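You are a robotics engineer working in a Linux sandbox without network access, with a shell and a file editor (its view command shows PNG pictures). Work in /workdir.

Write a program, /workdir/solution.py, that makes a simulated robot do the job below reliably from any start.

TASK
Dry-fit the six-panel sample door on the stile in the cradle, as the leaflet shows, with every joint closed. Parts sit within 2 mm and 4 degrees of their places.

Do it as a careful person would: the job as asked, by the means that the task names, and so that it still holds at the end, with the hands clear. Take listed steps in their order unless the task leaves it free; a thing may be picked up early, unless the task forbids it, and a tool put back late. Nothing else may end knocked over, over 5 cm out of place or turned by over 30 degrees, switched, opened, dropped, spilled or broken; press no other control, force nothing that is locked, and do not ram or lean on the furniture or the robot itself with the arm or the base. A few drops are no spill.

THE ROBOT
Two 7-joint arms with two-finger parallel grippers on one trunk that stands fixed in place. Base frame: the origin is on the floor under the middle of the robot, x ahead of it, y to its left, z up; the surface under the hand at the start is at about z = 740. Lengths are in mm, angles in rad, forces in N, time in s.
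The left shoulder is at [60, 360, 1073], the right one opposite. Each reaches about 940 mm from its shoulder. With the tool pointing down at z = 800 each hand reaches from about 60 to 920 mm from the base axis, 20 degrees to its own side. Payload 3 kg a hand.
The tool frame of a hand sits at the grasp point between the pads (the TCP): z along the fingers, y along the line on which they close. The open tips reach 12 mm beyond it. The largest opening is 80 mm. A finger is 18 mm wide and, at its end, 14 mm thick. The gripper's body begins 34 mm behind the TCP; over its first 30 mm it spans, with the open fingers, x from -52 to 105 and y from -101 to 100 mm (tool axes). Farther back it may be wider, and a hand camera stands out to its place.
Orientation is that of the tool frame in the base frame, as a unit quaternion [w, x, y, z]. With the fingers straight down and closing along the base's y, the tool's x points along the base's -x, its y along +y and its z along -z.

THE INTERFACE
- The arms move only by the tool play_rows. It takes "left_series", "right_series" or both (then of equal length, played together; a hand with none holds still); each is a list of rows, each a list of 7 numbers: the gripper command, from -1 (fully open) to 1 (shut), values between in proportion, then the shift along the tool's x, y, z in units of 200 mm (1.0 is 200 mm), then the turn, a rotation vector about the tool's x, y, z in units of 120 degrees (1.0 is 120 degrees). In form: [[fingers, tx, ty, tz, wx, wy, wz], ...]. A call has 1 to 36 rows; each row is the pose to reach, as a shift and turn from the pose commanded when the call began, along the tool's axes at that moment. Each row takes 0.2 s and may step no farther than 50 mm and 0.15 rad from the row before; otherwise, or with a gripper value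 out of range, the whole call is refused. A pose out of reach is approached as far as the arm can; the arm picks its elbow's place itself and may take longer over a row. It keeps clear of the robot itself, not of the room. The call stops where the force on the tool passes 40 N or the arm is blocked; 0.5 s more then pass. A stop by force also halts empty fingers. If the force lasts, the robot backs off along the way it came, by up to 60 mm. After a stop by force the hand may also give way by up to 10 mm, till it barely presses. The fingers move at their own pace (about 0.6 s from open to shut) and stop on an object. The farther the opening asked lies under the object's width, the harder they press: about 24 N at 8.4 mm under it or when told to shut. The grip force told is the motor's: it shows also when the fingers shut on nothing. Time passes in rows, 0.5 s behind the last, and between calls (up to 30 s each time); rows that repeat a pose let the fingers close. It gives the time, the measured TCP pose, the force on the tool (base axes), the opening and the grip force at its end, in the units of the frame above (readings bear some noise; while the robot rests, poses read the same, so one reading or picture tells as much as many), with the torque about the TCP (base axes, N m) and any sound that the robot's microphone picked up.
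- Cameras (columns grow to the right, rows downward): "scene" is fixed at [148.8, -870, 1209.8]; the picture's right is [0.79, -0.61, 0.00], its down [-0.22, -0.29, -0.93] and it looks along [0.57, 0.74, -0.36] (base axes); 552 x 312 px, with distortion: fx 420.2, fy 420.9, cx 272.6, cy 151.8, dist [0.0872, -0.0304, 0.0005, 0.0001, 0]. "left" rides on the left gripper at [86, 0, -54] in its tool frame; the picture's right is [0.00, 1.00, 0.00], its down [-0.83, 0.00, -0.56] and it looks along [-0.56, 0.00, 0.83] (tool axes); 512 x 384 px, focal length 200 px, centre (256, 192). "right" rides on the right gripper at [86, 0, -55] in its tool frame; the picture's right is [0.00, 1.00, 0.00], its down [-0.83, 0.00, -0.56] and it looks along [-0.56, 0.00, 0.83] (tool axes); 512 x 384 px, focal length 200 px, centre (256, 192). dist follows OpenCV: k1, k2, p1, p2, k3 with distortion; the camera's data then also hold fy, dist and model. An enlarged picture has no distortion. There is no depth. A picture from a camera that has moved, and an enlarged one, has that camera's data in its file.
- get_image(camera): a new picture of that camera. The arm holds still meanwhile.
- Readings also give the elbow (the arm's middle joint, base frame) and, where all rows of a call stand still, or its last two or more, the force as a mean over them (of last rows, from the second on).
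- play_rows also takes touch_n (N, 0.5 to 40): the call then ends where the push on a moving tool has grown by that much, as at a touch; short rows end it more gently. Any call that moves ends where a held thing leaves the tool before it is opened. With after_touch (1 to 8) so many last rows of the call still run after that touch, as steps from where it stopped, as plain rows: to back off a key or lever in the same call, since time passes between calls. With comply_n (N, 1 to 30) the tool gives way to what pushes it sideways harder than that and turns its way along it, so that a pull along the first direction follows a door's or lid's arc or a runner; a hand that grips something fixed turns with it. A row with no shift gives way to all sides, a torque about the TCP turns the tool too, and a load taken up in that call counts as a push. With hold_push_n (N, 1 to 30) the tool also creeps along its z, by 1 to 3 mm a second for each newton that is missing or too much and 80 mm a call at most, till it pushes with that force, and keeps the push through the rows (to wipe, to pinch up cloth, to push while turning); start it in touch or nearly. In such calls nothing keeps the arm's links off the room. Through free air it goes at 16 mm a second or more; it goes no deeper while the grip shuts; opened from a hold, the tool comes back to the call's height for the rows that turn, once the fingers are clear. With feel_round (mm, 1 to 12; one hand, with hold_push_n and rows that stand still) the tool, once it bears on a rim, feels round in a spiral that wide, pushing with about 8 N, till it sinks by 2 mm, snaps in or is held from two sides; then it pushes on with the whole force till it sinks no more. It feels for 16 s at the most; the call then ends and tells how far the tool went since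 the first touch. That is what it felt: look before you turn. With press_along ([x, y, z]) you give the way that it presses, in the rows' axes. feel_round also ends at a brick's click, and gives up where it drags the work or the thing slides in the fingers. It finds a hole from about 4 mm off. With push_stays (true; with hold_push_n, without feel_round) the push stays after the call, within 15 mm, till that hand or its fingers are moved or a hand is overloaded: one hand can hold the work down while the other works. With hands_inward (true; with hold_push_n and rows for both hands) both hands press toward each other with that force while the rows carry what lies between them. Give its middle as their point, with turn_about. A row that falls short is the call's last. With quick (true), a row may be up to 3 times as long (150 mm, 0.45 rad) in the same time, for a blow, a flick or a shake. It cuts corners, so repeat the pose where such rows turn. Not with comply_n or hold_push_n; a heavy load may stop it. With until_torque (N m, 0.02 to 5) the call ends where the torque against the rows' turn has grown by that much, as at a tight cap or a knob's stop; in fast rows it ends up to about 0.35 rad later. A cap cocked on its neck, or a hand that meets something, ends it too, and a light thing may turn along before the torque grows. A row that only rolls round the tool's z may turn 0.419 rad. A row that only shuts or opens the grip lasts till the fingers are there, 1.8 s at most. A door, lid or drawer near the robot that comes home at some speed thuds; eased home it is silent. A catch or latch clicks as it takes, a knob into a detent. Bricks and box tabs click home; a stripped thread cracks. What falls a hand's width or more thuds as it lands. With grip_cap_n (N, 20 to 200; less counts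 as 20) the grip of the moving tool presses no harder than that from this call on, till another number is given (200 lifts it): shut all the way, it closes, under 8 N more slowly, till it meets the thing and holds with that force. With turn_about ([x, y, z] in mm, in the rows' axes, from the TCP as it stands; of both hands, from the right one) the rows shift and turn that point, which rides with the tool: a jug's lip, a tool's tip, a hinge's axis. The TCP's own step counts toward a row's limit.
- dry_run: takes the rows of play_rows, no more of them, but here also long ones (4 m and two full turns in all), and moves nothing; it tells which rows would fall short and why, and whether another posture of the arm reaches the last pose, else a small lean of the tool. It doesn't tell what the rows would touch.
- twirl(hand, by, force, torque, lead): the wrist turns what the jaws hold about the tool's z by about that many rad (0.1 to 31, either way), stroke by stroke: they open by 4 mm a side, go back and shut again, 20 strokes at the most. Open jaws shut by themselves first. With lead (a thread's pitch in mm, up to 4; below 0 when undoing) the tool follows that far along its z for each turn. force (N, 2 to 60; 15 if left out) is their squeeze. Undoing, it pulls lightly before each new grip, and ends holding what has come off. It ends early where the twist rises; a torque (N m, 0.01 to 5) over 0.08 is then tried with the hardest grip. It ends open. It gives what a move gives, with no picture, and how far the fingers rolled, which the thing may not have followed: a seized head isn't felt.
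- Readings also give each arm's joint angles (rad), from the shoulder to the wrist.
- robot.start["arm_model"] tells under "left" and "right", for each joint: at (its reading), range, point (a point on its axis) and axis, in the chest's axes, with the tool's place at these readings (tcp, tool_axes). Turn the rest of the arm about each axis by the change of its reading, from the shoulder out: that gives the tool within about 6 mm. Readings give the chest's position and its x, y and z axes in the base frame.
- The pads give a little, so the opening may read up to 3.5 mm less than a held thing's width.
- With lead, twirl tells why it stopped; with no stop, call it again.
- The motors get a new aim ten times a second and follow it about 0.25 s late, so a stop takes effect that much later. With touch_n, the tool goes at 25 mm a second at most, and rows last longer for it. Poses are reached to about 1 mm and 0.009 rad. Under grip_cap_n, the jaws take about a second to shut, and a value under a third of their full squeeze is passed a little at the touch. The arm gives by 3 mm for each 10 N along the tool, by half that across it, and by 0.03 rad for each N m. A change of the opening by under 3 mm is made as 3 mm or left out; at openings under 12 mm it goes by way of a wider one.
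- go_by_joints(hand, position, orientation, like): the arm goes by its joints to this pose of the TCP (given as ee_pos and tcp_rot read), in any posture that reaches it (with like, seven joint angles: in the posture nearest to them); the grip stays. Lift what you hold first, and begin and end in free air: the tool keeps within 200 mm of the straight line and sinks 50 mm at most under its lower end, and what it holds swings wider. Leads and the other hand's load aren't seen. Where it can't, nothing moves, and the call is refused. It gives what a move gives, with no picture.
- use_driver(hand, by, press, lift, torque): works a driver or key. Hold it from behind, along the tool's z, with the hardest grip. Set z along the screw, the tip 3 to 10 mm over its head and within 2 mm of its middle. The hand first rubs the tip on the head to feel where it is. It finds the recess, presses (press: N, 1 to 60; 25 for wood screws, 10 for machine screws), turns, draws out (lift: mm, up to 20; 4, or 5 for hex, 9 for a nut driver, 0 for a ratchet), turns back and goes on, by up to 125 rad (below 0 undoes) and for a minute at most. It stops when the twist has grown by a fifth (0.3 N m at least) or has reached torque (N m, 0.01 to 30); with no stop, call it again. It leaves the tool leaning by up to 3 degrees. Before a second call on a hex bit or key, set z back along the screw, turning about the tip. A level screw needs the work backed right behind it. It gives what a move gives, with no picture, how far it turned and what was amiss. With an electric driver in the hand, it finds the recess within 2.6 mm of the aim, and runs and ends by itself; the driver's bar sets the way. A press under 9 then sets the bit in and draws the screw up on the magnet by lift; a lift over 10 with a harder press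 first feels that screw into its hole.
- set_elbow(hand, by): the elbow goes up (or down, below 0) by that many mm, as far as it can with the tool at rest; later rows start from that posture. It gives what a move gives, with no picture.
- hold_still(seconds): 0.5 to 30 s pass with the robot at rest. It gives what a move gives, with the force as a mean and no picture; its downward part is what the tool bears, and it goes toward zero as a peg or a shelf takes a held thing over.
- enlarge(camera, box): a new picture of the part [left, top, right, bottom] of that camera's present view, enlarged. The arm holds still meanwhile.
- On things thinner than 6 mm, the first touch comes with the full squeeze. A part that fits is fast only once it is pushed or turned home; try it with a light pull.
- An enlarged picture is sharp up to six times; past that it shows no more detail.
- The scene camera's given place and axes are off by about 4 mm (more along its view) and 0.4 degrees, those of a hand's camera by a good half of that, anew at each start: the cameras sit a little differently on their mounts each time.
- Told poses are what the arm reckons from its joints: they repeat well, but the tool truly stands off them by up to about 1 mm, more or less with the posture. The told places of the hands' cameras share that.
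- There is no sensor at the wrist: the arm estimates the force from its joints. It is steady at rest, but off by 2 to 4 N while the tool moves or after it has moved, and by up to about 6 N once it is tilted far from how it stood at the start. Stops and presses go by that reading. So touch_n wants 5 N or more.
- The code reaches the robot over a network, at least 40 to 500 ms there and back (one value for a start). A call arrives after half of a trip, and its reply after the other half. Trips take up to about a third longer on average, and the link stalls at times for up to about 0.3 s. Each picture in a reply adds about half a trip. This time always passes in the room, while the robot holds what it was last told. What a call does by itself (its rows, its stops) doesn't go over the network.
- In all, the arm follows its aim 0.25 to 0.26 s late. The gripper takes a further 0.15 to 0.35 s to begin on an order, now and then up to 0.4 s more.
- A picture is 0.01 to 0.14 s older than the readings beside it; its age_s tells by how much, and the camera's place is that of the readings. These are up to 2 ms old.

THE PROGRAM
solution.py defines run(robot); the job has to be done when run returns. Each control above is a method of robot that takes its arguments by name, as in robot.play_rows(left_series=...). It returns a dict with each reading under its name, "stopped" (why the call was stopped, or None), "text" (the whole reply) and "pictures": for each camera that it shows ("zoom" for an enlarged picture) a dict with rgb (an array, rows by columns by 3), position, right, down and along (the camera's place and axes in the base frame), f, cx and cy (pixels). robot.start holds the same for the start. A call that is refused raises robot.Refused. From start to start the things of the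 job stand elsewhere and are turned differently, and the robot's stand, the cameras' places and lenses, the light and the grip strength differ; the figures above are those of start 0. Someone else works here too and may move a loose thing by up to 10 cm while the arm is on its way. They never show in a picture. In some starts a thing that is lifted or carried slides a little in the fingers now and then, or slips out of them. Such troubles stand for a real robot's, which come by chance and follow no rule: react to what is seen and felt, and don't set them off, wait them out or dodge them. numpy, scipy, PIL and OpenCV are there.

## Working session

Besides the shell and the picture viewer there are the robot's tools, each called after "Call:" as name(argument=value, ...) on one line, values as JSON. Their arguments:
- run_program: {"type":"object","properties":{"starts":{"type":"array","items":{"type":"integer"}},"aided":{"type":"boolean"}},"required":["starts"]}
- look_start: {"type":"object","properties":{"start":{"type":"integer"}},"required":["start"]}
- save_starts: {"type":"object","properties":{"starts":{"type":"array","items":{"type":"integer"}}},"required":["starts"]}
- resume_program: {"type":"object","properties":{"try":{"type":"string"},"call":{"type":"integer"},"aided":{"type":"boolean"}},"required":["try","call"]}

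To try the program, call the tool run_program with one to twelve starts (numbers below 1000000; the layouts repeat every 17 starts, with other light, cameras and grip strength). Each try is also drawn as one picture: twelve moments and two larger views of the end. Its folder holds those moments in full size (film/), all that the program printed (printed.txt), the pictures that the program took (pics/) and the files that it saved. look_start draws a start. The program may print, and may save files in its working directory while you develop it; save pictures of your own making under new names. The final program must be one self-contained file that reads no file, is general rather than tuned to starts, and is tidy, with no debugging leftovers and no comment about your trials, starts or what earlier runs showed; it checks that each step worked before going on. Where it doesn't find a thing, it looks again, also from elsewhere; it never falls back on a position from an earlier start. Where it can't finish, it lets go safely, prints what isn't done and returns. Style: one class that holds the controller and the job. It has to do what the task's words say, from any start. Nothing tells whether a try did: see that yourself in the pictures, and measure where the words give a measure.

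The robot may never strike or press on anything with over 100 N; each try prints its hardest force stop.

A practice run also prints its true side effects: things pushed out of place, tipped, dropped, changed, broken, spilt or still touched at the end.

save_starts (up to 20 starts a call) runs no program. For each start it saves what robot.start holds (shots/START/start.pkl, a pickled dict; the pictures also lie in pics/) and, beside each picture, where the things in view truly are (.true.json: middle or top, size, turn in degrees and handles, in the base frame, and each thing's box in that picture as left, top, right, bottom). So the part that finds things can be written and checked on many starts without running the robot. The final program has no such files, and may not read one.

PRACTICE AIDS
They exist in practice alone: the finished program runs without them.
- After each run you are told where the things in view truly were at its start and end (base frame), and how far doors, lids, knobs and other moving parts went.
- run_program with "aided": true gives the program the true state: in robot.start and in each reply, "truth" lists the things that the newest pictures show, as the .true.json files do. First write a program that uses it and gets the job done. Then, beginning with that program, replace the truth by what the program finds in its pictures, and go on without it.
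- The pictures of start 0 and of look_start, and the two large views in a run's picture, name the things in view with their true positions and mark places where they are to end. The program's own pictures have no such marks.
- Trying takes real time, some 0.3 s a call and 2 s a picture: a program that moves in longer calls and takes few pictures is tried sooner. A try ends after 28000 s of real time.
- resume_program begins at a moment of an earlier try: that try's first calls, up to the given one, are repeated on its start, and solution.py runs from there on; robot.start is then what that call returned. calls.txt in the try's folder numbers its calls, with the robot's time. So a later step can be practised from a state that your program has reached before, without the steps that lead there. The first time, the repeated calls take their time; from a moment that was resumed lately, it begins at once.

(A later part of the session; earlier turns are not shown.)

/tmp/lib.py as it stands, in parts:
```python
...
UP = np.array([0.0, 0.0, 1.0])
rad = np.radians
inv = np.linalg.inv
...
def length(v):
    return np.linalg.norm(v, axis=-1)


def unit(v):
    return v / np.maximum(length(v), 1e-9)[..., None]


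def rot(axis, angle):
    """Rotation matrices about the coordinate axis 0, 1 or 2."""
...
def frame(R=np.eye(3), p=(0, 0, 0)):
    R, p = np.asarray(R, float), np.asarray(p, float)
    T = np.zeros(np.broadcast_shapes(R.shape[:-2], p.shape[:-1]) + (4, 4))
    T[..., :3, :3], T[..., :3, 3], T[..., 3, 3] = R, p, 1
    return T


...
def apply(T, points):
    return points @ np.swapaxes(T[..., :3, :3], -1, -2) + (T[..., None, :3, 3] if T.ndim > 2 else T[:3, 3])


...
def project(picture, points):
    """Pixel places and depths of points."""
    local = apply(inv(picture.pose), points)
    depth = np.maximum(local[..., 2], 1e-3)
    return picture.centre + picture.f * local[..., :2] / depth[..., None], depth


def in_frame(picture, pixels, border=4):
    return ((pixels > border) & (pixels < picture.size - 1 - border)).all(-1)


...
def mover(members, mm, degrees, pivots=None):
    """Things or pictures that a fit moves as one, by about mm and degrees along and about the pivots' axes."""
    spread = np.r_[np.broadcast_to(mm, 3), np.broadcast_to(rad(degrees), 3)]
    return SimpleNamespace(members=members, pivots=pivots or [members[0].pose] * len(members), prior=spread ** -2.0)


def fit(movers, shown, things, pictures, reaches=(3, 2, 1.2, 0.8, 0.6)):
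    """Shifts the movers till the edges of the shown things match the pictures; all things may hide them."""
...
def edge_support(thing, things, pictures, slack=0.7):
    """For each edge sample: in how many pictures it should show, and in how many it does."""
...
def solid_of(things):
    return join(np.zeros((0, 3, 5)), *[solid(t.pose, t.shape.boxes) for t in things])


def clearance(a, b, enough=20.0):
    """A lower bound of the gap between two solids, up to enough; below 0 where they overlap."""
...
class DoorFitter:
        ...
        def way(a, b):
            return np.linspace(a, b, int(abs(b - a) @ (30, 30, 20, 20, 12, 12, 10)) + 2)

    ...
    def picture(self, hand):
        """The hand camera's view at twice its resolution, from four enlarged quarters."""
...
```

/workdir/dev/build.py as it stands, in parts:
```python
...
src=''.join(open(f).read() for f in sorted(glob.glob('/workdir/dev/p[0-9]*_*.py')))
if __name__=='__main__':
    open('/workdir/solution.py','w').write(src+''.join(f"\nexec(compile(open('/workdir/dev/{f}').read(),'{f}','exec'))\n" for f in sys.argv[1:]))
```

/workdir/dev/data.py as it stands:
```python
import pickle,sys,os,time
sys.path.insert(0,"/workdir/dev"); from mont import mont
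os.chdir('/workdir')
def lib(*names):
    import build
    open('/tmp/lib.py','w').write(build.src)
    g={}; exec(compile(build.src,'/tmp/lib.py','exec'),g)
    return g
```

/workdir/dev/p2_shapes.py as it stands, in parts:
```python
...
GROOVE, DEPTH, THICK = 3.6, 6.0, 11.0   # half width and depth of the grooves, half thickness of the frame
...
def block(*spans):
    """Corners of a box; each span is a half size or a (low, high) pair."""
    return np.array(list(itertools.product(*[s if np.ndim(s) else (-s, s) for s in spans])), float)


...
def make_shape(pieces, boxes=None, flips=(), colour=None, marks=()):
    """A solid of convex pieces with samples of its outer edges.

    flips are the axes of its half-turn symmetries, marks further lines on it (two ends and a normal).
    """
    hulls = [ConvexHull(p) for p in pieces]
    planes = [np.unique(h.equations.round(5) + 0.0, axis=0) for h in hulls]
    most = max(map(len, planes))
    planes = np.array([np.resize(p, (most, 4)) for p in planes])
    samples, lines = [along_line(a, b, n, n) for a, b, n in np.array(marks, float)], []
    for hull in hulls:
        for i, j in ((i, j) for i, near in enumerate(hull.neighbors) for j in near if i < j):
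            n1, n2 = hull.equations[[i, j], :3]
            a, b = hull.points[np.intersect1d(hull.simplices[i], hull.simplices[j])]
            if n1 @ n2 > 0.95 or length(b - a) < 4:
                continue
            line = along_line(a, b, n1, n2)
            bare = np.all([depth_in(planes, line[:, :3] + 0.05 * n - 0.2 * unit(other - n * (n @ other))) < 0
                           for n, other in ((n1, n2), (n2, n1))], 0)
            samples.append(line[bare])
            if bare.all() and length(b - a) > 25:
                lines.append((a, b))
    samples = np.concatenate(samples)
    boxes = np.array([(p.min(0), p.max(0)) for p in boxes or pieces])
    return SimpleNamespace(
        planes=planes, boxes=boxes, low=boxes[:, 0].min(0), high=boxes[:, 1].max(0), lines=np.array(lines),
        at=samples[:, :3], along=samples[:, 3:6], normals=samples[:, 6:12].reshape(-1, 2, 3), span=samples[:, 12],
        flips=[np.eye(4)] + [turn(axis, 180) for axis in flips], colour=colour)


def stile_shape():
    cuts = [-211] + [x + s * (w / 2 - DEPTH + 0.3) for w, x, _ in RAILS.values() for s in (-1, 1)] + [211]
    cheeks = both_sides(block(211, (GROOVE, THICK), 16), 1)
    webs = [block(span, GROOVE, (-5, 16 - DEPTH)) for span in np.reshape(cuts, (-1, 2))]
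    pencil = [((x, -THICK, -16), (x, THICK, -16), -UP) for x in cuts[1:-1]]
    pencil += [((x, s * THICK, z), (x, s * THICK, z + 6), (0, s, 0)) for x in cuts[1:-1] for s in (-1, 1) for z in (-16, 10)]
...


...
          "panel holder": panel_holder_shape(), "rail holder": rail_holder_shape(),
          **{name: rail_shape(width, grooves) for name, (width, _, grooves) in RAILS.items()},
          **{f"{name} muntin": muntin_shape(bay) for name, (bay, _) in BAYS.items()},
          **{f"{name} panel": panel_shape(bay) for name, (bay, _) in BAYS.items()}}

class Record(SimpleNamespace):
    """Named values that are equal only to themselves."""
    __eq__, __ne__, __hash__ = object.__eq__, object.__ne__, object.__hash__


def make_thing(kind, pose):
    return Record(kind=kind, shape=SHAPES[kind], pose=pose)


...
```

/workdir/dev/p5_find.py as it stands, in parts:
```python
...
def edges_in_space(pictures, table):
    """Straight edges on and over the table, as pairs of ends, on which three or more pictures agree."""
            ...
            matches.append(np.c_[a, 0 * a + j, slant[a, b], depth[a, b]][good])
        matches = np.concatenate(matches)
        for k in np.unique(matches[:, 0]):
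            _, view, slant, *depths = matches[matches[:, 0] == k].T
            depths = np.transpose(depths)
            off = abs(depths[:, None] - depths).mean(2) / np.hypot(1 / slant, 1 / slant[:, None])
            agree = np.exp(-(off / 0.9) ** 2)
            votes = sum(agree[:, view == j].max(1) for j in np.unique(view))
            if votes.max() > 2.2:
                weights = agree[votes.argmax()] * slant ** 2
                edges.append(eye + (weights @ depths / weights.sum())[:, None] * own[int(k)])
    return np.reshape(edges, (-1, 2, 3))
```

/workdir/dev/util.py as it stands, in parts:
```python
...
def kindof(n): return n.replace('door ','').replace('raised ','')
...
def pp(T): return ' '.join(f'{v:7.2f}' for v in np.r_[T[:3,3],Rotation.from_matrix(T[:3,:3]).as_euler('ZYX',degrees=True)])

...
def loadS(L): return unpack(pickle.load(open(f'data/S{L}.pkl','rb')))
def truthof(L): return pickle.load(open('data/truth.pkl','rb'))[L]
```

View /workdir/pics/a.png

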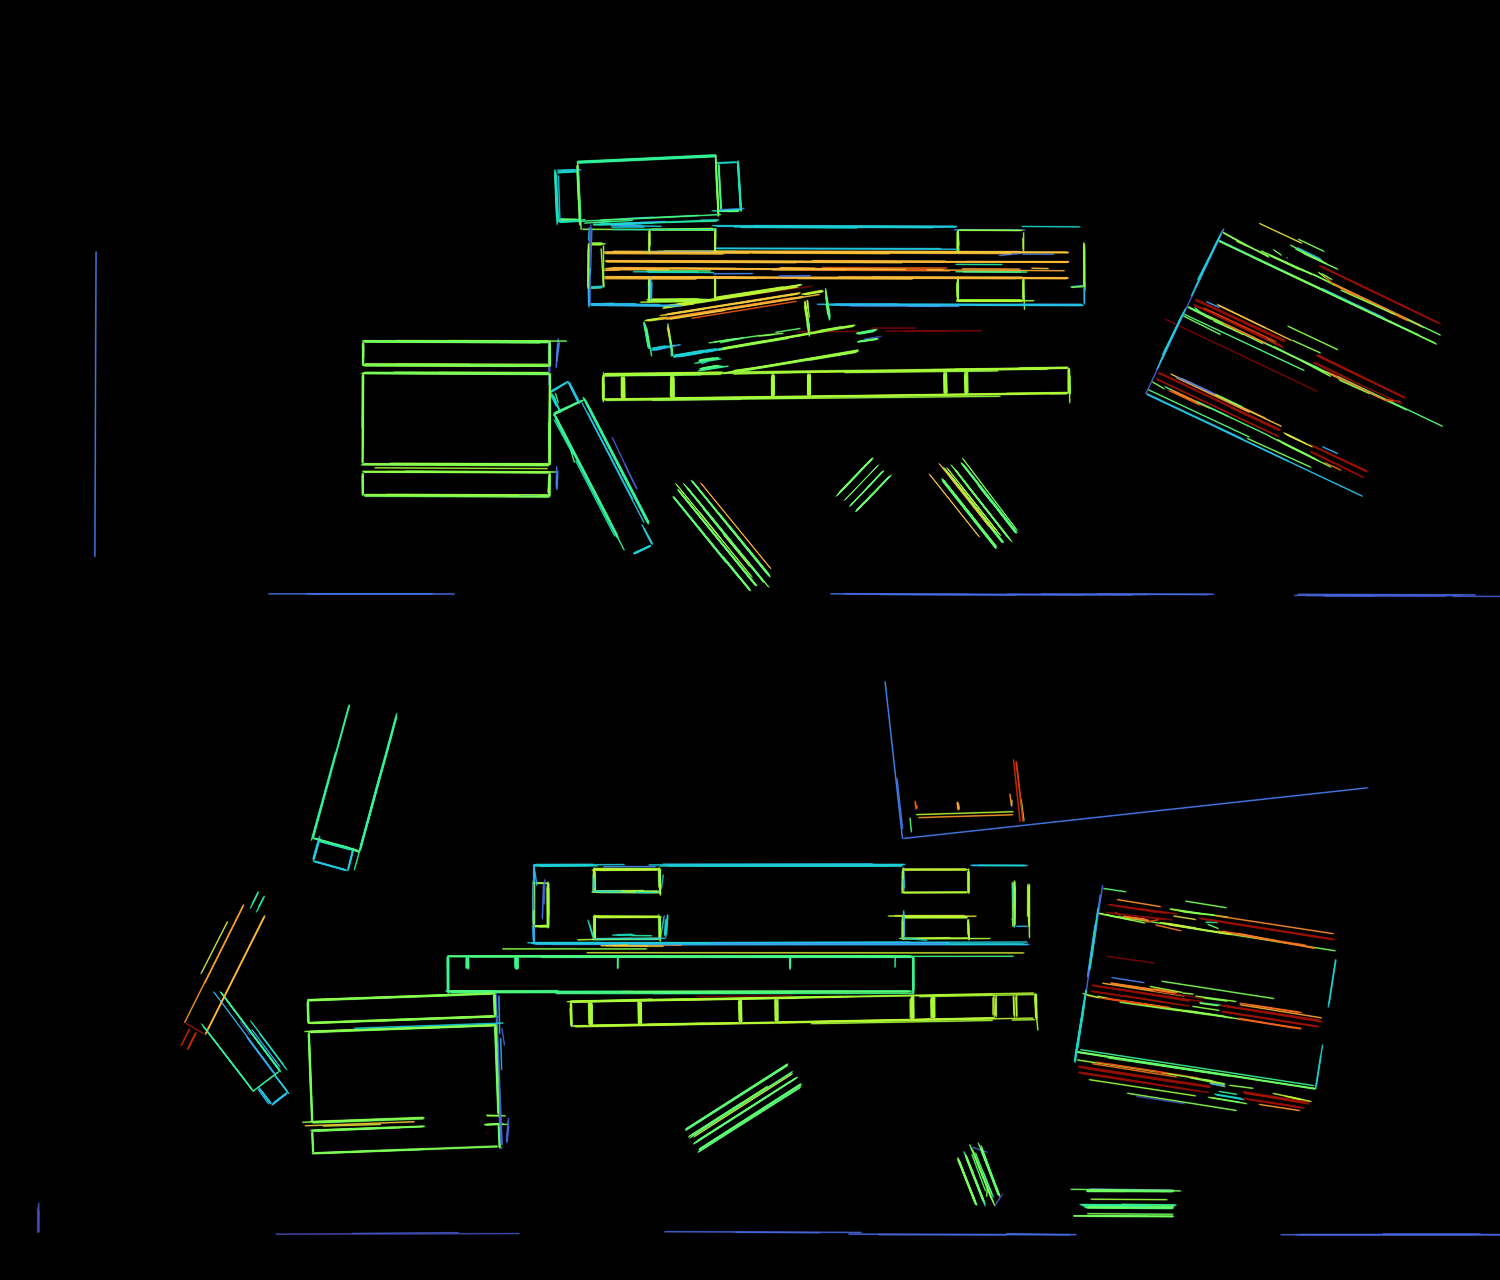

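```bash
cd /workdir; python3 - <<'E'
s=open('dev/p2_shapes.py').read()
s=s.replace("[((x, s * THICK, z), (x, s * THICK, z + 6), (0, s, 0)) for x in cuts[1:-1] for s in (-1, 1) for z in (-16, 10)]","[((x, s * THICK, -16), (x, s * THICK, -7), (0, s, 0)) for x in cuts[1:-1] for s in (-1, 1)]")
s=s.replace('''    return SimpleNamespace(
        planes=planes, boxes=boxes,''','''    flips = [np.eye(4)] + [turn(axis, 180) for axis in flips]
    alike = [min(tuple(apply(f, line).round(1).ravel()) for f in flips) for ends in np.array(lines) for line in (ends, ends[::-1])]
    return SimpleNamespace(
        planes=planes, boxes=boxes, corners=np.concatenate(pieces),''').replace("lines=np.array(lines),","lines=np.reshape(sorted(set(alike)), (-1, 2, 3)),").replace("flips=[np.eye(4)] + [turn(axis, 180) for axis in flips], colour=colour)","flips=flips, colour=colour)")
s=s.replace('class Record(','''STOCK = {kind: 2 if kind.endswith(("stile", "panel")) else 1 for kind in SHAPES if kind != "finger"}
FIXTURES = ("cradle", "leaflet", "panel holder", "rail holder")


class Record(''')
open('dev/p2_shapes.py','w').write(s)
s=open('dev/p5_find.py').read()
s=s.replace("votes.max() > 2.2","votes.max() > 1.8")
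open('dev/p5_find.py','w').write(s)
E
cat >> dev/p5_find.py <<'E'


def line_frames(lines):
    """Frames in the middle of lines, x along them and y level."""
    along = unit(lines[:, 1] - lines[:, 0])
    level = unit(np.where(abs(along[:, 2:]) > 0.99, np.cross(along, (1, 0, 0)), np.cross(UP, along)))
    return frame(np.stack([along, level, np.cross(along, level)], 2), lines.mean(1))


def anchors(edges):
    """The distinct long edges as frames with their lengths; once more for each slant in which a parallel edge lies."""
    sizes = length(edges[:, 1] - edges[:, 0])
    kept = []
    for k in np.argsort(-sizes)[:np.sum(sizes > 22)]:
        ends = edges[kept]
        if not kept or np.minimum(length(ends - edges[k]).max(1), length(ends - edges[k, ::-1]).max(1)).min() > 2.5:
            kept.append(k)
    frames, sizes = line_frames(edges[kept]), sizes[kept]
    out = []
    for T, size in zip(frames, sizes):
        others = inv(T) @ frames
        x, y, z = others[:, :3, 3].T
        beside = (abs(others[:, 0, 0]) > 0.997) & (abs(x) < 0.3 * size) & (abs(np.hypot(y, z) - 40) < 23)
        slants = [0.0] if abs(T[2, 0]) < 0.99 else []
        for slant in np.degrees(np.arctan2(z, y))[beside][np.argsort(abs(sizes - size)[beside])][:4]:
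            if all(abs((slant - s + 45) % 90 - 45) > 3 for s in slants):
                slants.append(slant)
        out += [(T @ turn(0, slant), size) for slant in slants]
    return np.array([T for T, _ in out]).reshape(-1, 4, 4), np.array([size for _, size in out])


def guesses(kind, frames, sizes, match, table, count):
    """The poses, with one edge on an anchor, in which a shape best explains the edges in space."""
    shape, poses = SHAPES[kind], []
    quarters = frame(rot(0, rad([0, 90, 180, 270])))
    for own, size in zip(line_frames(shape.lines), length(shape.lines[:, 1] - shape.lines[:, 0])):
        for low, high, side in ((0.8, 1.1, 0), (0.3, 0.97, -1), (0.3, 0.97, 1)):
            use = (sizes > low * size) & (sizes < high * size + 2)
            slid = frames[use] @ frame(p=np.outer(side * (size - sizes[use]) / 2, (1, 0, 0)))
            poses.append((slid[:, None] @ quarters @ inv(own)).reshape(-1, 4, 4))
    poses = np.concatenate(poses)
    lowest = (poses[:, 2, :3] @ shape.corners.T).min(1) + poses[:, 2, 3] - table
    poses = poses[(abs(lowest) < 6) & (poses[:, 2, 2] > 0.999) if kind in FIXTURES else (lowest > -5) & (lowest < 50)]
    for stride, keep in ((len(shape.at) // 24, 1500), (2, 300)):
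        found = match(apply(poses, shape.at[::stride]), shape.along[::stride] @ np.swapaxes(poses[:, :3, :3], 1, 2))
        on_top = (shape.normals[::stride] @ poses[:, 2, :3].T).max(1).T > 0.6
        poses = poses[np.argsort(-(found - 0.3 * on_top) @ shape.span[::stride])[:keep]]
    best = []
    probes = block(*zip(shape.low, shape.high))
    for pose in poses:
        corners = apply(pose, probes)
        if len(best) < count and all(length(corners[:, None] - apply(b, probes)).min(1).max() > 4 for b in best):
            best.append(pose)
    return best


def evidence(thing, things, pictures):
    """How well the pictures bear a thing out: the net length of its edges that they show, and the share."""
    due, found = edge_support(thing, things, pictures)
    weight = thing.shape.span * np.minimum(due, 3) / 3
    shown = np.minimum(1.3 * found / np.maximum(due, 1), 1)
    return weight @ (shown - 0.5), weight @ shown / max(weight.sum(), 1)


def best_way_round(thing, things, pictures):
    """Turns a thing end for end or over if its grooves, mortises or marks show that way."""
    turns = [np.eye(4)]
    for half_turn in (turn(axis, 180) for axis in range(3) if thing.kind not in FIXTURES):
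        if not any(np.allclose(half_turn, t @ f) for t in turns for f in thing.shape.flips):
            turns.append(half_turn)
    others = [t for t in things if t is not thing]
    scores = [evidence(make_thing(thing.kind, thing.pose @ t), others, pictures) for t in turns]
    best = max(range(len(turns)), key=scores.__getitem__)
    thing.pose = thing.pose @ turns[best]
    return scores[best]


def nearest(pictures, thing, count=7):
    """The pictures that show the most of a thing."""
    points = apply(thing.pose, thing.shape.at[::5])

    def worth(picture):
        pixels, depth = project(picture, points)
        return -(in_frame(picture, pixels) * (pixels[:, 1] < 0.85 * picture.size[1])
                 / length(points - picture.pose[:3, 3])).sum()
    return sorted(pictures, key=worth)[:count]


def find_things(pictures, known, earlier, table):
    """Adds to the known things what else the pictures show; earlier things are tried where they were."""
    edges = edges_in_space(pictures, table)
    ways = edges[:, 1] - edges[:, 0]
    owner = np.repeat(np.arange(len(edges)), length(ways).astype(int) + 1)
    tree = cKDTree(np.concatenate([np.linspace(a, b, int(length(b - a)) + 1) for a, b in edges]))
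    directions = np.r_[unit(ways)[owner], np.zeros((1, 3))]

    def match(points, along):
        distance, index = tree.query(points, distance_upper_bound=3)
        return np.clip(1.4 - distance / 2.2, 0, 1) * (abs((directions[index] * along).sum(-1)) > 0.98)

    things, frames = list(known), anchors(edges)

    def wanted(thing):
        return (sum(t.kind == thing.kind for t in things) < STOCK[thing.kind]
                and clearance(solid_of([thing]), solid_of(things)) > -3)

    def judge(thing):
        views = nearest(pictures, thing)
        fit([mover([thing], 3, 2)], [thing], things, views, (2.5, 1.5, 1, 0.7))
        thing.score, thing.share = best_way_round(thing, things, views)
        thing.judged = len(things)

    pool = [make_thing(t.kind, t.pose) for t in earlier]
    for kind, stock in STOCK.items():
        if sum(t.kind == kind for t in things) < stock:
            pool += [make_thing(kind, pose) for pose in guesses(kind, *frames, match, table, 14 * stock)]
    for thing in pool:
        found = match(apply(thing.pose, thing.shape.at), thing.shape.along @ thing.pose[:3, :3].T)
        thing.score, thing.judged = found @ thing.shape.span, None
    while pool := [t for t in pool if wanted(t)]:
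        best = max(pool, key=lambda t: t.score)
        if best.judged != len(things):
            judge(best)
            continue
        pool.remove(best)
        if best.score > 30 and best.share > 0.55:
            things.append(best)
    return things
E
cat > dev/t8.py <<'E'
from util import *
def report(th,T,verbose=True):
    bad=[]
    for x in th:
        c=[t for t in T if kindof(t['name'])==x.kind]
        t=min(c,key=lambda t:length(x.pose[:3,3]-t['centre'])) if c else None
        e=length(x.pose[:3,3]-t['centre']) if t else -1
        if verbose or e>2.5 or x.share<.62: print(' ',x.kind.ljust(14),pp(x.pose),f'{x.score:6.0f} {x.share:.2f} err {e:.1f}',t and (t['yaw'],t['tilt']))
    print('  missing',[k for k,n in STOCK.items() if sum(x.kind==k for x in th)<n])
if __name__=='__main__':
  for L in map(int,sys.argv[1].split(',')):
    P=loadS(L); t=time.time(); th=find_things(P,[],[],740); print(L,time.time()-t); report(th,truthof(L),len(sys.argv)>2)
    pickle.dump([(x.kind,x.pose) for x in th],open(f'data/W{L}.pkl','wb'))
E
cd dev; python3 t8.py 0,13,15 v
```

```text
0 22.994537115097046
  stile           819.15    0.60  767.80  -90.18    0.12    0.20    714 0.77 err 1.1 (-90.0, 0)
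  rail holder     679.13  346.14  752.39  -90.11    0.35   -0.39    562 0.78 err 2.2 (-90.0, 0)
  panel holder    741.00 -421.01  752.12 -115.25   -0.05    0.15    474 0.62 err 2.4 (-115.0, 0)
  cradle          819.30    0.11  766.94  -90.12    0.02    0.80    697 0.77 err -1.0 None
  long muntin     573.10  104.72  751.17   39.26    0.38    0.84    296 0.85 err 2.2 (-141.0, 0)
  short muntin    619.43  -25.55  751.93  -43.96    0.55   -0.51    171 0.82 err 1.3 (136.0, 0)
  bottom rail     886.59  171.42  755.55 -177.16  -11.14  -90.24    184 0.65 err 1.6 (-177.0, 90)
  long panel      692.37 -347.65  777.58 -115.23    0.18    0.04    158 0.64 err 1.6 (-115.0, 0)
  medium panel    715.42 -475.38  776.93 -115.20   -0.05   -0.45    149 0.68 err 2.2 (-115.0, 0)
  leaflet         423.77 -321.16  872.33   89.98    0.03    0.37    128 0.69 err -1.0 None
  medium panel    766.77 -366.66  777.17   64.90   -0.21   -0.03    126 0.65 err 2.0 (-115.0, 0)
  missing ['stile', 'lock rail', 'frieze rail', 'top rail', 'medium muntin', 'long panel', 'short panel']
13 20.77721333503723
  cradle          820.32  100.22  768.06   90.02    0.03   -0.62    907 0.84 err -1.0 None
  rail holder     667.76  428.24  752.90   82.90   -0.08   -0.26    889 0.98 err 1.4 (-97.0, 0)
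  stile           910.83  136.07  756.92   90.82    0.16   -0.30    859 0.86 err 0.9 (91.0, 0)
  stile           682.04   71.79  755.81  -89.93   -0.07  179.98    757 0.88 err 1.2 (-90.0, 180)
  panel holder    703.80 -285.41  751.42   91.40    0.25    0.16    653 0.65 err 2.9 (-89.0, 0)
  bottom rail     586.54  221.37  750.11   -7.44   -0.44  -89.88    401 0.85 err 1.1 (-7.0, 90)
  lock rail       813.15  396.63  752.55  154.79    0.13  -88.26    370 0.80 err 0.6 (-25.0, 88)
  top rail        830.74  128.78  767.39  -91.11    0.42  -84.01    377 0.85 err 1.0 (-91.0, 84)
  long muntin     595.38  119.03  752.82   39.27    0.01    0.06    341 0.90 err 0.4 (-141.0, 0)
  long panel      780.32 -328.75  776.56  -88.62   -0.07    0.01    283 0.76 err 2.5 (-89.0, 0)
  leaflet        1011.71 -332.40  874.44  -93.15   -0.07   -0.87    246 0.89 err -1.0 None
  medium panel    702.65 -225.53  776.90  -88.54    0.05    0.75    195 0.71 err 2.2 (-89.0, 0)
  medium muntin   746.75  -28.72  753.17   94.11    0.11  179.10    176 0.74 err 0.8 (-86.0, 0)
  short panel     777.22 -208.54  776.54   91.06    0.48    0.13    189 0.75 err 2.6 (-89.0, 0)
  short panel     630.86 -362.84  777.36   91.23    0.07    0.40    143 0.71 err 2.0 (-89.0, 0)
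  missing ['frieze rail', 'short muntin', 'medium panel', 'long panel']
15 21.497758150100708
  cradle          820.31   50.33  768.65  -89.93   -0.15    0.62    716 0.76 err -1.0 None
  rail holder     666.35  392.97  752.23   92.06   -0.18   -0.52    617 0.83 err 1.8 (-88.0, 0)
  stile           724.21   30.71  755.97  -88.92   -0.17 -179.69    501 0.75 err 1.4 (-89.0, 180)
  bottom rail     622.70  346.26  829.82  -88.26   -0.23    0.19    439 0.91 err 1.4 (-88.0, 0)
  panel holder    728.02 -336.44  752.39   81.19   -0.28   -0.05    681 0.66 err 1.7 (-99.0, 0)
  stile           756.78  142.07  751.07  -89.93   -0.16   89.59    605 0.74 err 0.8 (-90.0, 90)
  lock rail       935.15  437.79  749.72 -105.38   -0.21  -89.66    349 0.82 err 1.3 (75.0, 90)
  long muntin     635.94   84.30  751.99  122.51    0.04   -0.27    256 0.79 err 1.4 (-57.0, 0)
  medium panel    718.47 -395.24  777.65  -98.91   -0.10   -0.17    254 0.79 err 1.5 (-99.0, 0)
  long panel      795.00 -392.08  777.72  -98.89   -0.12    0.17    236 0.73 err 1.6 (-99.0, 0)
  medium panel    737.05 -276.69  777.49  -98.92    0.26   -0.02    227 0.76 err 1.8 (-99.0, 0)
  leaflet         996.71 -258.16  877.28  -83.80   -0.15    0.64    190 0.79 err -1.0 None
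  medium muntin   547.40 -267.39  751.99   89.59   -0.37    2.47    187 0.78 err 1.2 (90.0, 0)
  long panel      661.16 -276.93  777.59  -98.76   -0.18   -0.00    167 0.65 err 3.4 (-99.0, 0)
  top rail        757.59  560.28  771.83  -54.43  -70.95 -153.49    161 0.71 err 2.2 (-53.0, 73)
  short panel     642.23 -398.51  777.81   80.96   -0.04    0.21    140 0.71 err 1.5 (-99.0, 0)
  short muntin    572.92 -129.23  752.94   21.48    0.26  179.47    123 0.73 err 0.9 (-158.0, 0)
  missing ['frieze rail', 'short panel']
```

```bash
cd /workdir; ls -la . dev dev/data 2>/dev/null | head -120; wc -l dev/p*.py
```

```text
.:
total 76
drwxr-xr-x  8 agent agent  4096 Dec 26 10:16 .
drwxr-xr-x 22 root  root   4096 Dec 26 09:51 ..
drwxr-xr-x  2 agent agent  4096 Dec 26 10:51 data
drwxr-xr-x  3 agent agent  4096 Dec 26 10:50 dev
-rw-r--r--  1 agent agent   536 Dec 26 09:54 lst.py
drwxr-xr-x  2 agent agent  4096 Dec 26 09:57 pics
drwxr-xr-x 31 agent agent  4096 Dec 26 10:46 runs
drwxr-xr-x 25 agent agent  4096 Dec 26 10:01 shots
-rw-r--r--  1 agent agent 34172 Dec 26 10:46 solution.py
drwxr-xr-x  3 agent agent  4096 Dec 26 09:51 start0

dev:
total 144
drwxr-xr-x 3 agent agent  4096 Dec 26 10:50 .
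drwxr-xr-x 8 agent agent  4096 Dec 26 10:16 ..
drwxr-xr-x 2 agent agent  4096 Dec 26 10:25 __pycache__
-rw-r--r-- 1 agent agent  2556 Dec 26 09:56 base.py
-rw-r--r-- 1 agent agent  3437 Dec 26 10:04 base2.py
-rw-r--r-- 1 agent agent   271 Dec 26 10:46 build.py
-rw-r--r-- 1 agent agent   254 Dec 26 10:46 data.py
-rw-r--r-- 1 agent agent  2370 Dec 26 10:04 kin.py
-rw-r--r-- 1 agent agent  1082 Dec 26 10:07 meas.py
-rw-r--r-- 1 agent agent   598 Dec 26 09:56 mont.py
-rw-r--r-- 1 agent agent  2090 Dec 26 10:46 p1_geom.py
-rw-r--r-- 1 agent agent  7852 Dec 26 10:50 p2_shapes.py
-rw-r--r-- 1 agent agent  7383 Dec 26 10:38 p3_vision.py
-rw-r--r-- 1 agent agent  5102 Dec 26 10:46 p4_arm.py
-rw-r--r-- 1 agent agent 10024 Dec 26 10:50 p5_find.py
-rw-r--r-- 1 agent agent  7950 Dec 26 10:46 p6_motion.py
-rw-r--r-- 1 agent agent  3346 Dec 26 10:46 p7_look.py
-rw-r--r-- 1 agent agent   525 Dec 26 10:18 t1.py
-rw-r--r-- 1 agent agent   250 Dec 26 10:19 t2.py
-rw-r--r-- 1 agent agent  1006 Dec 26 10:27 t3.py
-rw-r--r-- 1 agent agent  1186 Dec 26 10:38 t4.py
-rw-r--r-- 1 agent agent  2381 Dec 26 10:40 t5.py
-rw-r--r-- 1 agent agent  1573 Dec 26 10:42 t6.py
-rw-r--r-- 1 agent agent   487 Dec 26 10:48 t7.py
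-rw-r--r-- 1 agent agent   770 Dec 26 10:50 t8.py
-rw-r--r-- 1 agent agent  2384 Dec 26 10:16 t_cal.py
-rw-r--r-- 1 agent agent  3673 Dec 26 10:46 util.py
-rw-r--r-- 1 agent agent  1210 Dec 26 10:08 x1.py
-rw-r--r-- 1 agent agent   496 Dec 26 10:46 x2.py
-rw-r--r-- 1 agent agent   696 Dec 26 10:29 xa.py
   80 dev/p1_geom.py
  153 dev/p2_shapes.py
  144 dev/p3_vision.py
   98 dev/p4_arm.py
  188 dev/p5_find.py
  165 dev/p6_motion.py
   58 dev/p7_look.py
  886 total
```

```bash
cd /workdir/dev; cat p1_geom.py p2_shapes.py
```

```text
"""Dry-fits the six-panel sample door on the stile in the cradle.

Lengths are in mm, angles in rad. A pose is a 4 x 4 matrix. A part's own frame has x along the
stiles, y through the door's thickness and z up, as the part stands in the finished door.
"""
import itertools
from types import SimpleNamespace

import cv2
import numpy as np
from scipy.sparse.csgraph import dijkstra
from scipy.spatial import ConvexHull, cKDTree
from scipy.spatial.transform import Rotation

HANDS = ("left", "right")
OTHER = dict(zip(HANDS, HANDS[::-1]))
UP = np.array([0.0, 0.0, 1.0])
rad = np.radians
inv = np.linalg.inv


# ---------------------------------------------------------------- poses

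def length(v):
    return np.linalg.norm(v, axis=-1)


def unit(v):
    return v / np.maximum(length(v), 1e-9)[..., None]


def rot(axis, angle):
    """Rotation matrices about the coordinate axis 0, 1 or 2."""
    angle = np.asarray(angle, float)
    i, j = (axis + 1) % 3, (axis + 2) % 3
    R = np.zeros(angle.shape + (3, 3))
    R[..., axis, axis] = 1
    R[..., i, i] = R[..., j, j] = np.cos(angle)
    R[..., j, i] = np.sin(angle)
    R[..., i, j] = -np.sin(angle)
    return R


def frame(R=np.eye(3), p=(0, 0, 0)):
    R, p = np.asarray(R, float), np.asarray(p, float)
    T = np.zeros(np.broadcast_shapes(R.shape[:-2], p.shape[:-1]) + (4, 4))
    T[..., :3, :3], T[..., :3, 3], T[..., 3, 3] = R, p, 1
    return T


def shift(x=0.0, y=0.0, z=0.0):
    return frame(p=(x, y, z))


def turn(axis, degrees):
    return frame(rot(axis, rad(degrees)))


def from_twist(v):
    return frame(Rotation.from_rotvec(v[3:]).as_matrix(), v[:3])


def to_twist(T):
    return np.r_[T[:3, 3], Rotation.from_matrix(T[:3, :3]).as_rotvec()]


def apply(T, points):
    return points @ np.swapaxes(T[..., :3, :3], -1, -2) + (T[..., None, :3, 3] if T.ndim > 2 else T[:3, 3])


def apart(A, B):
    """Distance and angle in degrees between two poses."""
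    v = to_twist(inv(A) @ B)
    return length(v[:3]), np.degrees(length(v[3:]))


def between(A, B, share):
    return A @ from_twist(to_twist(inv(A) @ B) * share)


# ---------------------------------------------------------------- shapes

GROOVE, DEPTH, THICK = 3.6, 6.0, 11.0   # half width and depth of the grooves, half thickness of the frame
RAILS = {"bottom rail": (56, -171.0, (1,)), "lock rail": (44, -41.0, (-1, 1)),
         "frieze rail": (30, 108.0, (-1, 1)), "top rail": (30, 184.0, (-1,))}   # width, place, grooved sides
BAYS = {"medium": (80, -103.0), "long": (112, 37.0), "short": (46, 146.0)}      # width, place


def block(*spans):
    """Corners of a box; each span is a half size or a (low, high) pair."""
    return np.array(list(itertools.product(*[s if np.ndim(s) else (-s, s) for s in spans])), float)


def both_sides(points, axis):
    return [points, points * np.where(np.arange(3) == axis, -1, 1)]


def depth_in(planes, points):
    """How deep points lie in the union of convex pieces; below 0 outside."""
    return -(np.einsum("pkj,nj->npk", planes[..., :3], points) + planes[..., 3]).max(2).min(1)


def along_line(a, b, n1, n2):
    """Samples of an edge: place, direction, the normals on both sides and the length each stands for."""
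    count = int(np.clip(length(b - a) / 4, 3, 48))
    return np.array([np.r_[a + (k + 0.5) / count * (b - a), unit(b - a), n1, n2, length(b - a) / count]
                     for k in range(count)])


def make_shape(pieces, boxes=None, flips=(), colour=None, marks=()):
    """A solid of convex pieces with samples of its outer edges.

    flips are the axes of its half-turn symmetries, marks further lines on it (two ends and a normal).
    """
    hulls = [ConvexHull(p) for p in pieces]
    planes = [np.unique(h.equations.round(5) + 0.0, axis=0) for h in hulls]
    most = max(map(len, planes))
    planes = np.array([np.resize(p, (most, 4)) for p in planes])
    samples, lines = [along_line(a, b, n, n) for a, b, n in np.array(marks, float)], []
    for hull in hulls:
        for i, j in ((i, j) for i, near in enumerate(hull.neighbors) for j in near if i < j):
            n1, n2 = hull.equations[[i, j], :3]
            a, b = hull.points[np.intersect1d(hull.simplices[i], hull.simplices[j])]
            if n1 @ n2 > 0.95 or length(b - a) < 4:
                continue
            line = along_line(a, b, n1, n2)
            bare = np.all([depth_in(planes, line[:, :3] + 0.05 * n - 0.2 * unit(other - n * (n @ other))) < 0
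                           for n, other in ((n1, n2), (n2, n1))], 0)
            samples.append(line[bare])
            if bare.all() and length(b - a) > 25:
                lines.append((a, b))
    samples = np.concatenate(samples)
    boxes = np.array([(p.min(0), p.max(0)) for p in boxes or pieces])
    flips = [np.eye(4)] + [turn(axis, 180) for axis in flips]
    alike = [min(tuple(apply(f, line).round(1).ravel()) for f in flips) for ends in np.array(lines) for line in (ends, ends[::-1])]
    return SimpleNamespace(
        planes=planes, boxes=boxes, corners=np.concatenate(pieces), low=boxes[:, 0].min(0), high=boxes[:, 1].max(0), lines=np.reshape(sorted(set(alike)), (-1, 2, 3)),
        at=samples[:, :3], along=samples[:, 3:6], normals=samples[:, 6:12].reshape(-1, 2, 3), span=samples[:, 12],
        flips=flips, colour=colour)


def stile_shape():
    cuts = [-211] + [x + s * (w / 2 - DEPTH + 0.3) for w, x, _ in RAILS.values() for s in (-1, 1)] + [211]
    cheeks = both_sides(block(211, (GROOVE, THICK), 16), 1)
    webs = [block(span, GROOVE, (-5, 16 - DEPTH)) for span in np.reshape(cuts, (-1, 2))]
    pencil = [((x, -THICK, -16), (x, THICK, -16), -UP) for x in cuts[1:-1]]
    pencil += [((x, s * THICK, -16), (x, s * THICK, -7), (0, s, 0)) for x in cuts[1:-1] for s in (-1, 1)]
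    return make_shape(cheeks + webs + [block(211, GROOVE, (-16, -5))], [block(211, THICK, 16)], (), "pale", pencil)


def rail_shape(width, grooves):
    half = width / 2
    core = block([s * (half - DEPTH * (s in grooves)) for s in (-1, 1)], GROOVE, 63)
    tenon = np.r_[block(half - DEPTH, 3.3, 81.4), block(half - DEPTH - 1.6, 1.7, 83)]
    return make_shape(both_sides(block(half, (GROOVE, THICK), 63), 1) + [core, tenon],
                      [block(half, THICK, 63), tenon], (0, 1, 2) if len(grooves) == 2 else (0,), "pale")


def muntin_shape(bay):
    half = bay / 2 - 0.55
    stub = np.r_[block(half + 5, 3, 6), block(half + 4, 2, 7)]
    return make_shape(both_sides(block(half, (GROOVE, THICK), 13), 1) + [block(half, GROOVE, 13 - DEPTH), stub],
                      [block(half, THICK, 13), stub], (0, 1, 2), "pale")


def panel_shape(bay):
    half = bay / 2 + 4.9
    slab = np.r_[block(half, 3, 29), block(half - 1.5, 1.5, 30.5)]
    field = np.r_[block(half - 7, 3, 23.5), block(half - 15.7, 7, 14.6)]
    return make_shape([slab, field], [slab, block(half - 11, 7, 19.5)], (0, 1, 2), "red")


def cradle_shape():
    jaws = [b for side in both_sides(block((110, 170), (11.5, 31.5), (-16, 3.8)), 0) for b in both_sides(side, 1)]
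    stops = both_sides(block((211.6, 224.8), 19.7, (-16, 1.8)), 0)
    return make_shape([block(225, 35.5, (-28, -16))] + jaws + stops, flips=(2,), colour="brown")


def panel_holder_shape():
    walls = [wall + (0, y, 0) for y in (-75, 0, 75) for wall in both_sides(block(110, (7.4, 15.4), (-6, 14)), 1)]
    return make_shape([block(110, 95, (-14, -6))] + walls, flips=(2,), colour="brown")


def rail_holder_shape():
    pieces = [block(85, 70, (-14, -6)), block(85, 41.4, (-6, 14))] + both_sides(block(85, (48.6, 70), (-6, 14)), 1)
    return make_shape(pieces, flips=(2,), colour="brown")


def leaflet_shape():
    board = apply(shift(y=-29.5) @ turn(0, -26.9), block(210, (0, 2), 148.5))
    slices = [block(210, (y, 97), (z, z + 53)) for y, z in zip(np.arange(-97, 30, 26.8), np.arange(-132.5, 132, 53))]
    return make_shape([board], slices, colour="white")


def finger_shape():
    """The edges of a finger that its own camera sees, from the middle of the pad's face."""
    lines = [((7.75, 9.25, 10.55), (8.6, 9.15, -5.25)), ((-8.6, 8, -5.4), (-8.7, 0, -5.15)),
             ((8.7, 7.96, -5.55), (-8.55, 8, -5.4)), ((8.75, 13.9, -5.6), (8.8, 13.8, 8)),
             ((8.4, 16, -6.1), (9.6, 26.4, -24.1)), ((8.2, 8.7, -6.1), (9.5, 19.06, -24.1)),
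             ((-8.6, 8.15, -6.1), (-7.4, 13.6, -24.1)), ((7.75, 1, 10.55), (7.75, 9, 10.55))]
    return make_shape([block(1, (4, 5), 1)], marks=[(a, b, (1, 0, 0)) for a, b in lines])


SHAPES = {"finger": finger_shape(), "leaflet": leaflet_shape(), "stile": stile_shape(), "cradle": cradle_shape(),
          "panel holder": panel_holder_shape(), "rail holder": rail_holder_shape(),
          **{name: rail_shape(width, grooves) for name, (width, _, grooves) in RAILS.items()},
          **{f"{name} muntin": muntin_shape(bay) for name, (bay, _) in BAYS.items()},
          **{f"{name} panel": panel_shape(bay) for name, (bay, _) in BAYS.items()}}


STOCK = {kind: 2 if kind.endswith(("stile", "panel")) else 1 for kind in SHAPES if kind != "finger"}
FIXTURES = ("cradle", "leaflet", "panel holder", "rail holder")


class Record(SimpleNamespace):
    """Named values that are equal only to themselves."""
    __eq__, __ne__, __hash__ = object.__eq__, object.__ne__, object.__hash__


def make_thing(kind, pose):
    return Record(kind=kind, shape=SHAPES[kind], pose=pose)


def hand_boxes(gap):
    """The gripper and the last link in the tool frame: six boxes of the fingers, then the rest."""
    half = gap / 2
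    finger = [block(9, (half, half + 14.2), (-7, 11.5)), block(10, (half + 7, half + 22), (-18, -7)),
              block(11, (half + 2, half + 26), (-34, -18))]
    body = [block(22, 101, (-105, -34)), block((-52, -22), 17, (-82, -43)), block((68, 106), 16, (-82, -43)),
            block((22, 68), 6, (-96, -66)), block(44, 101, (-145, -105)), block(44, 44, (-255, -145))]
    return np.array([(p.min(0), p.max(0)) for p in [b for f in finger for b in both_sides(f, 1)] + body])
```

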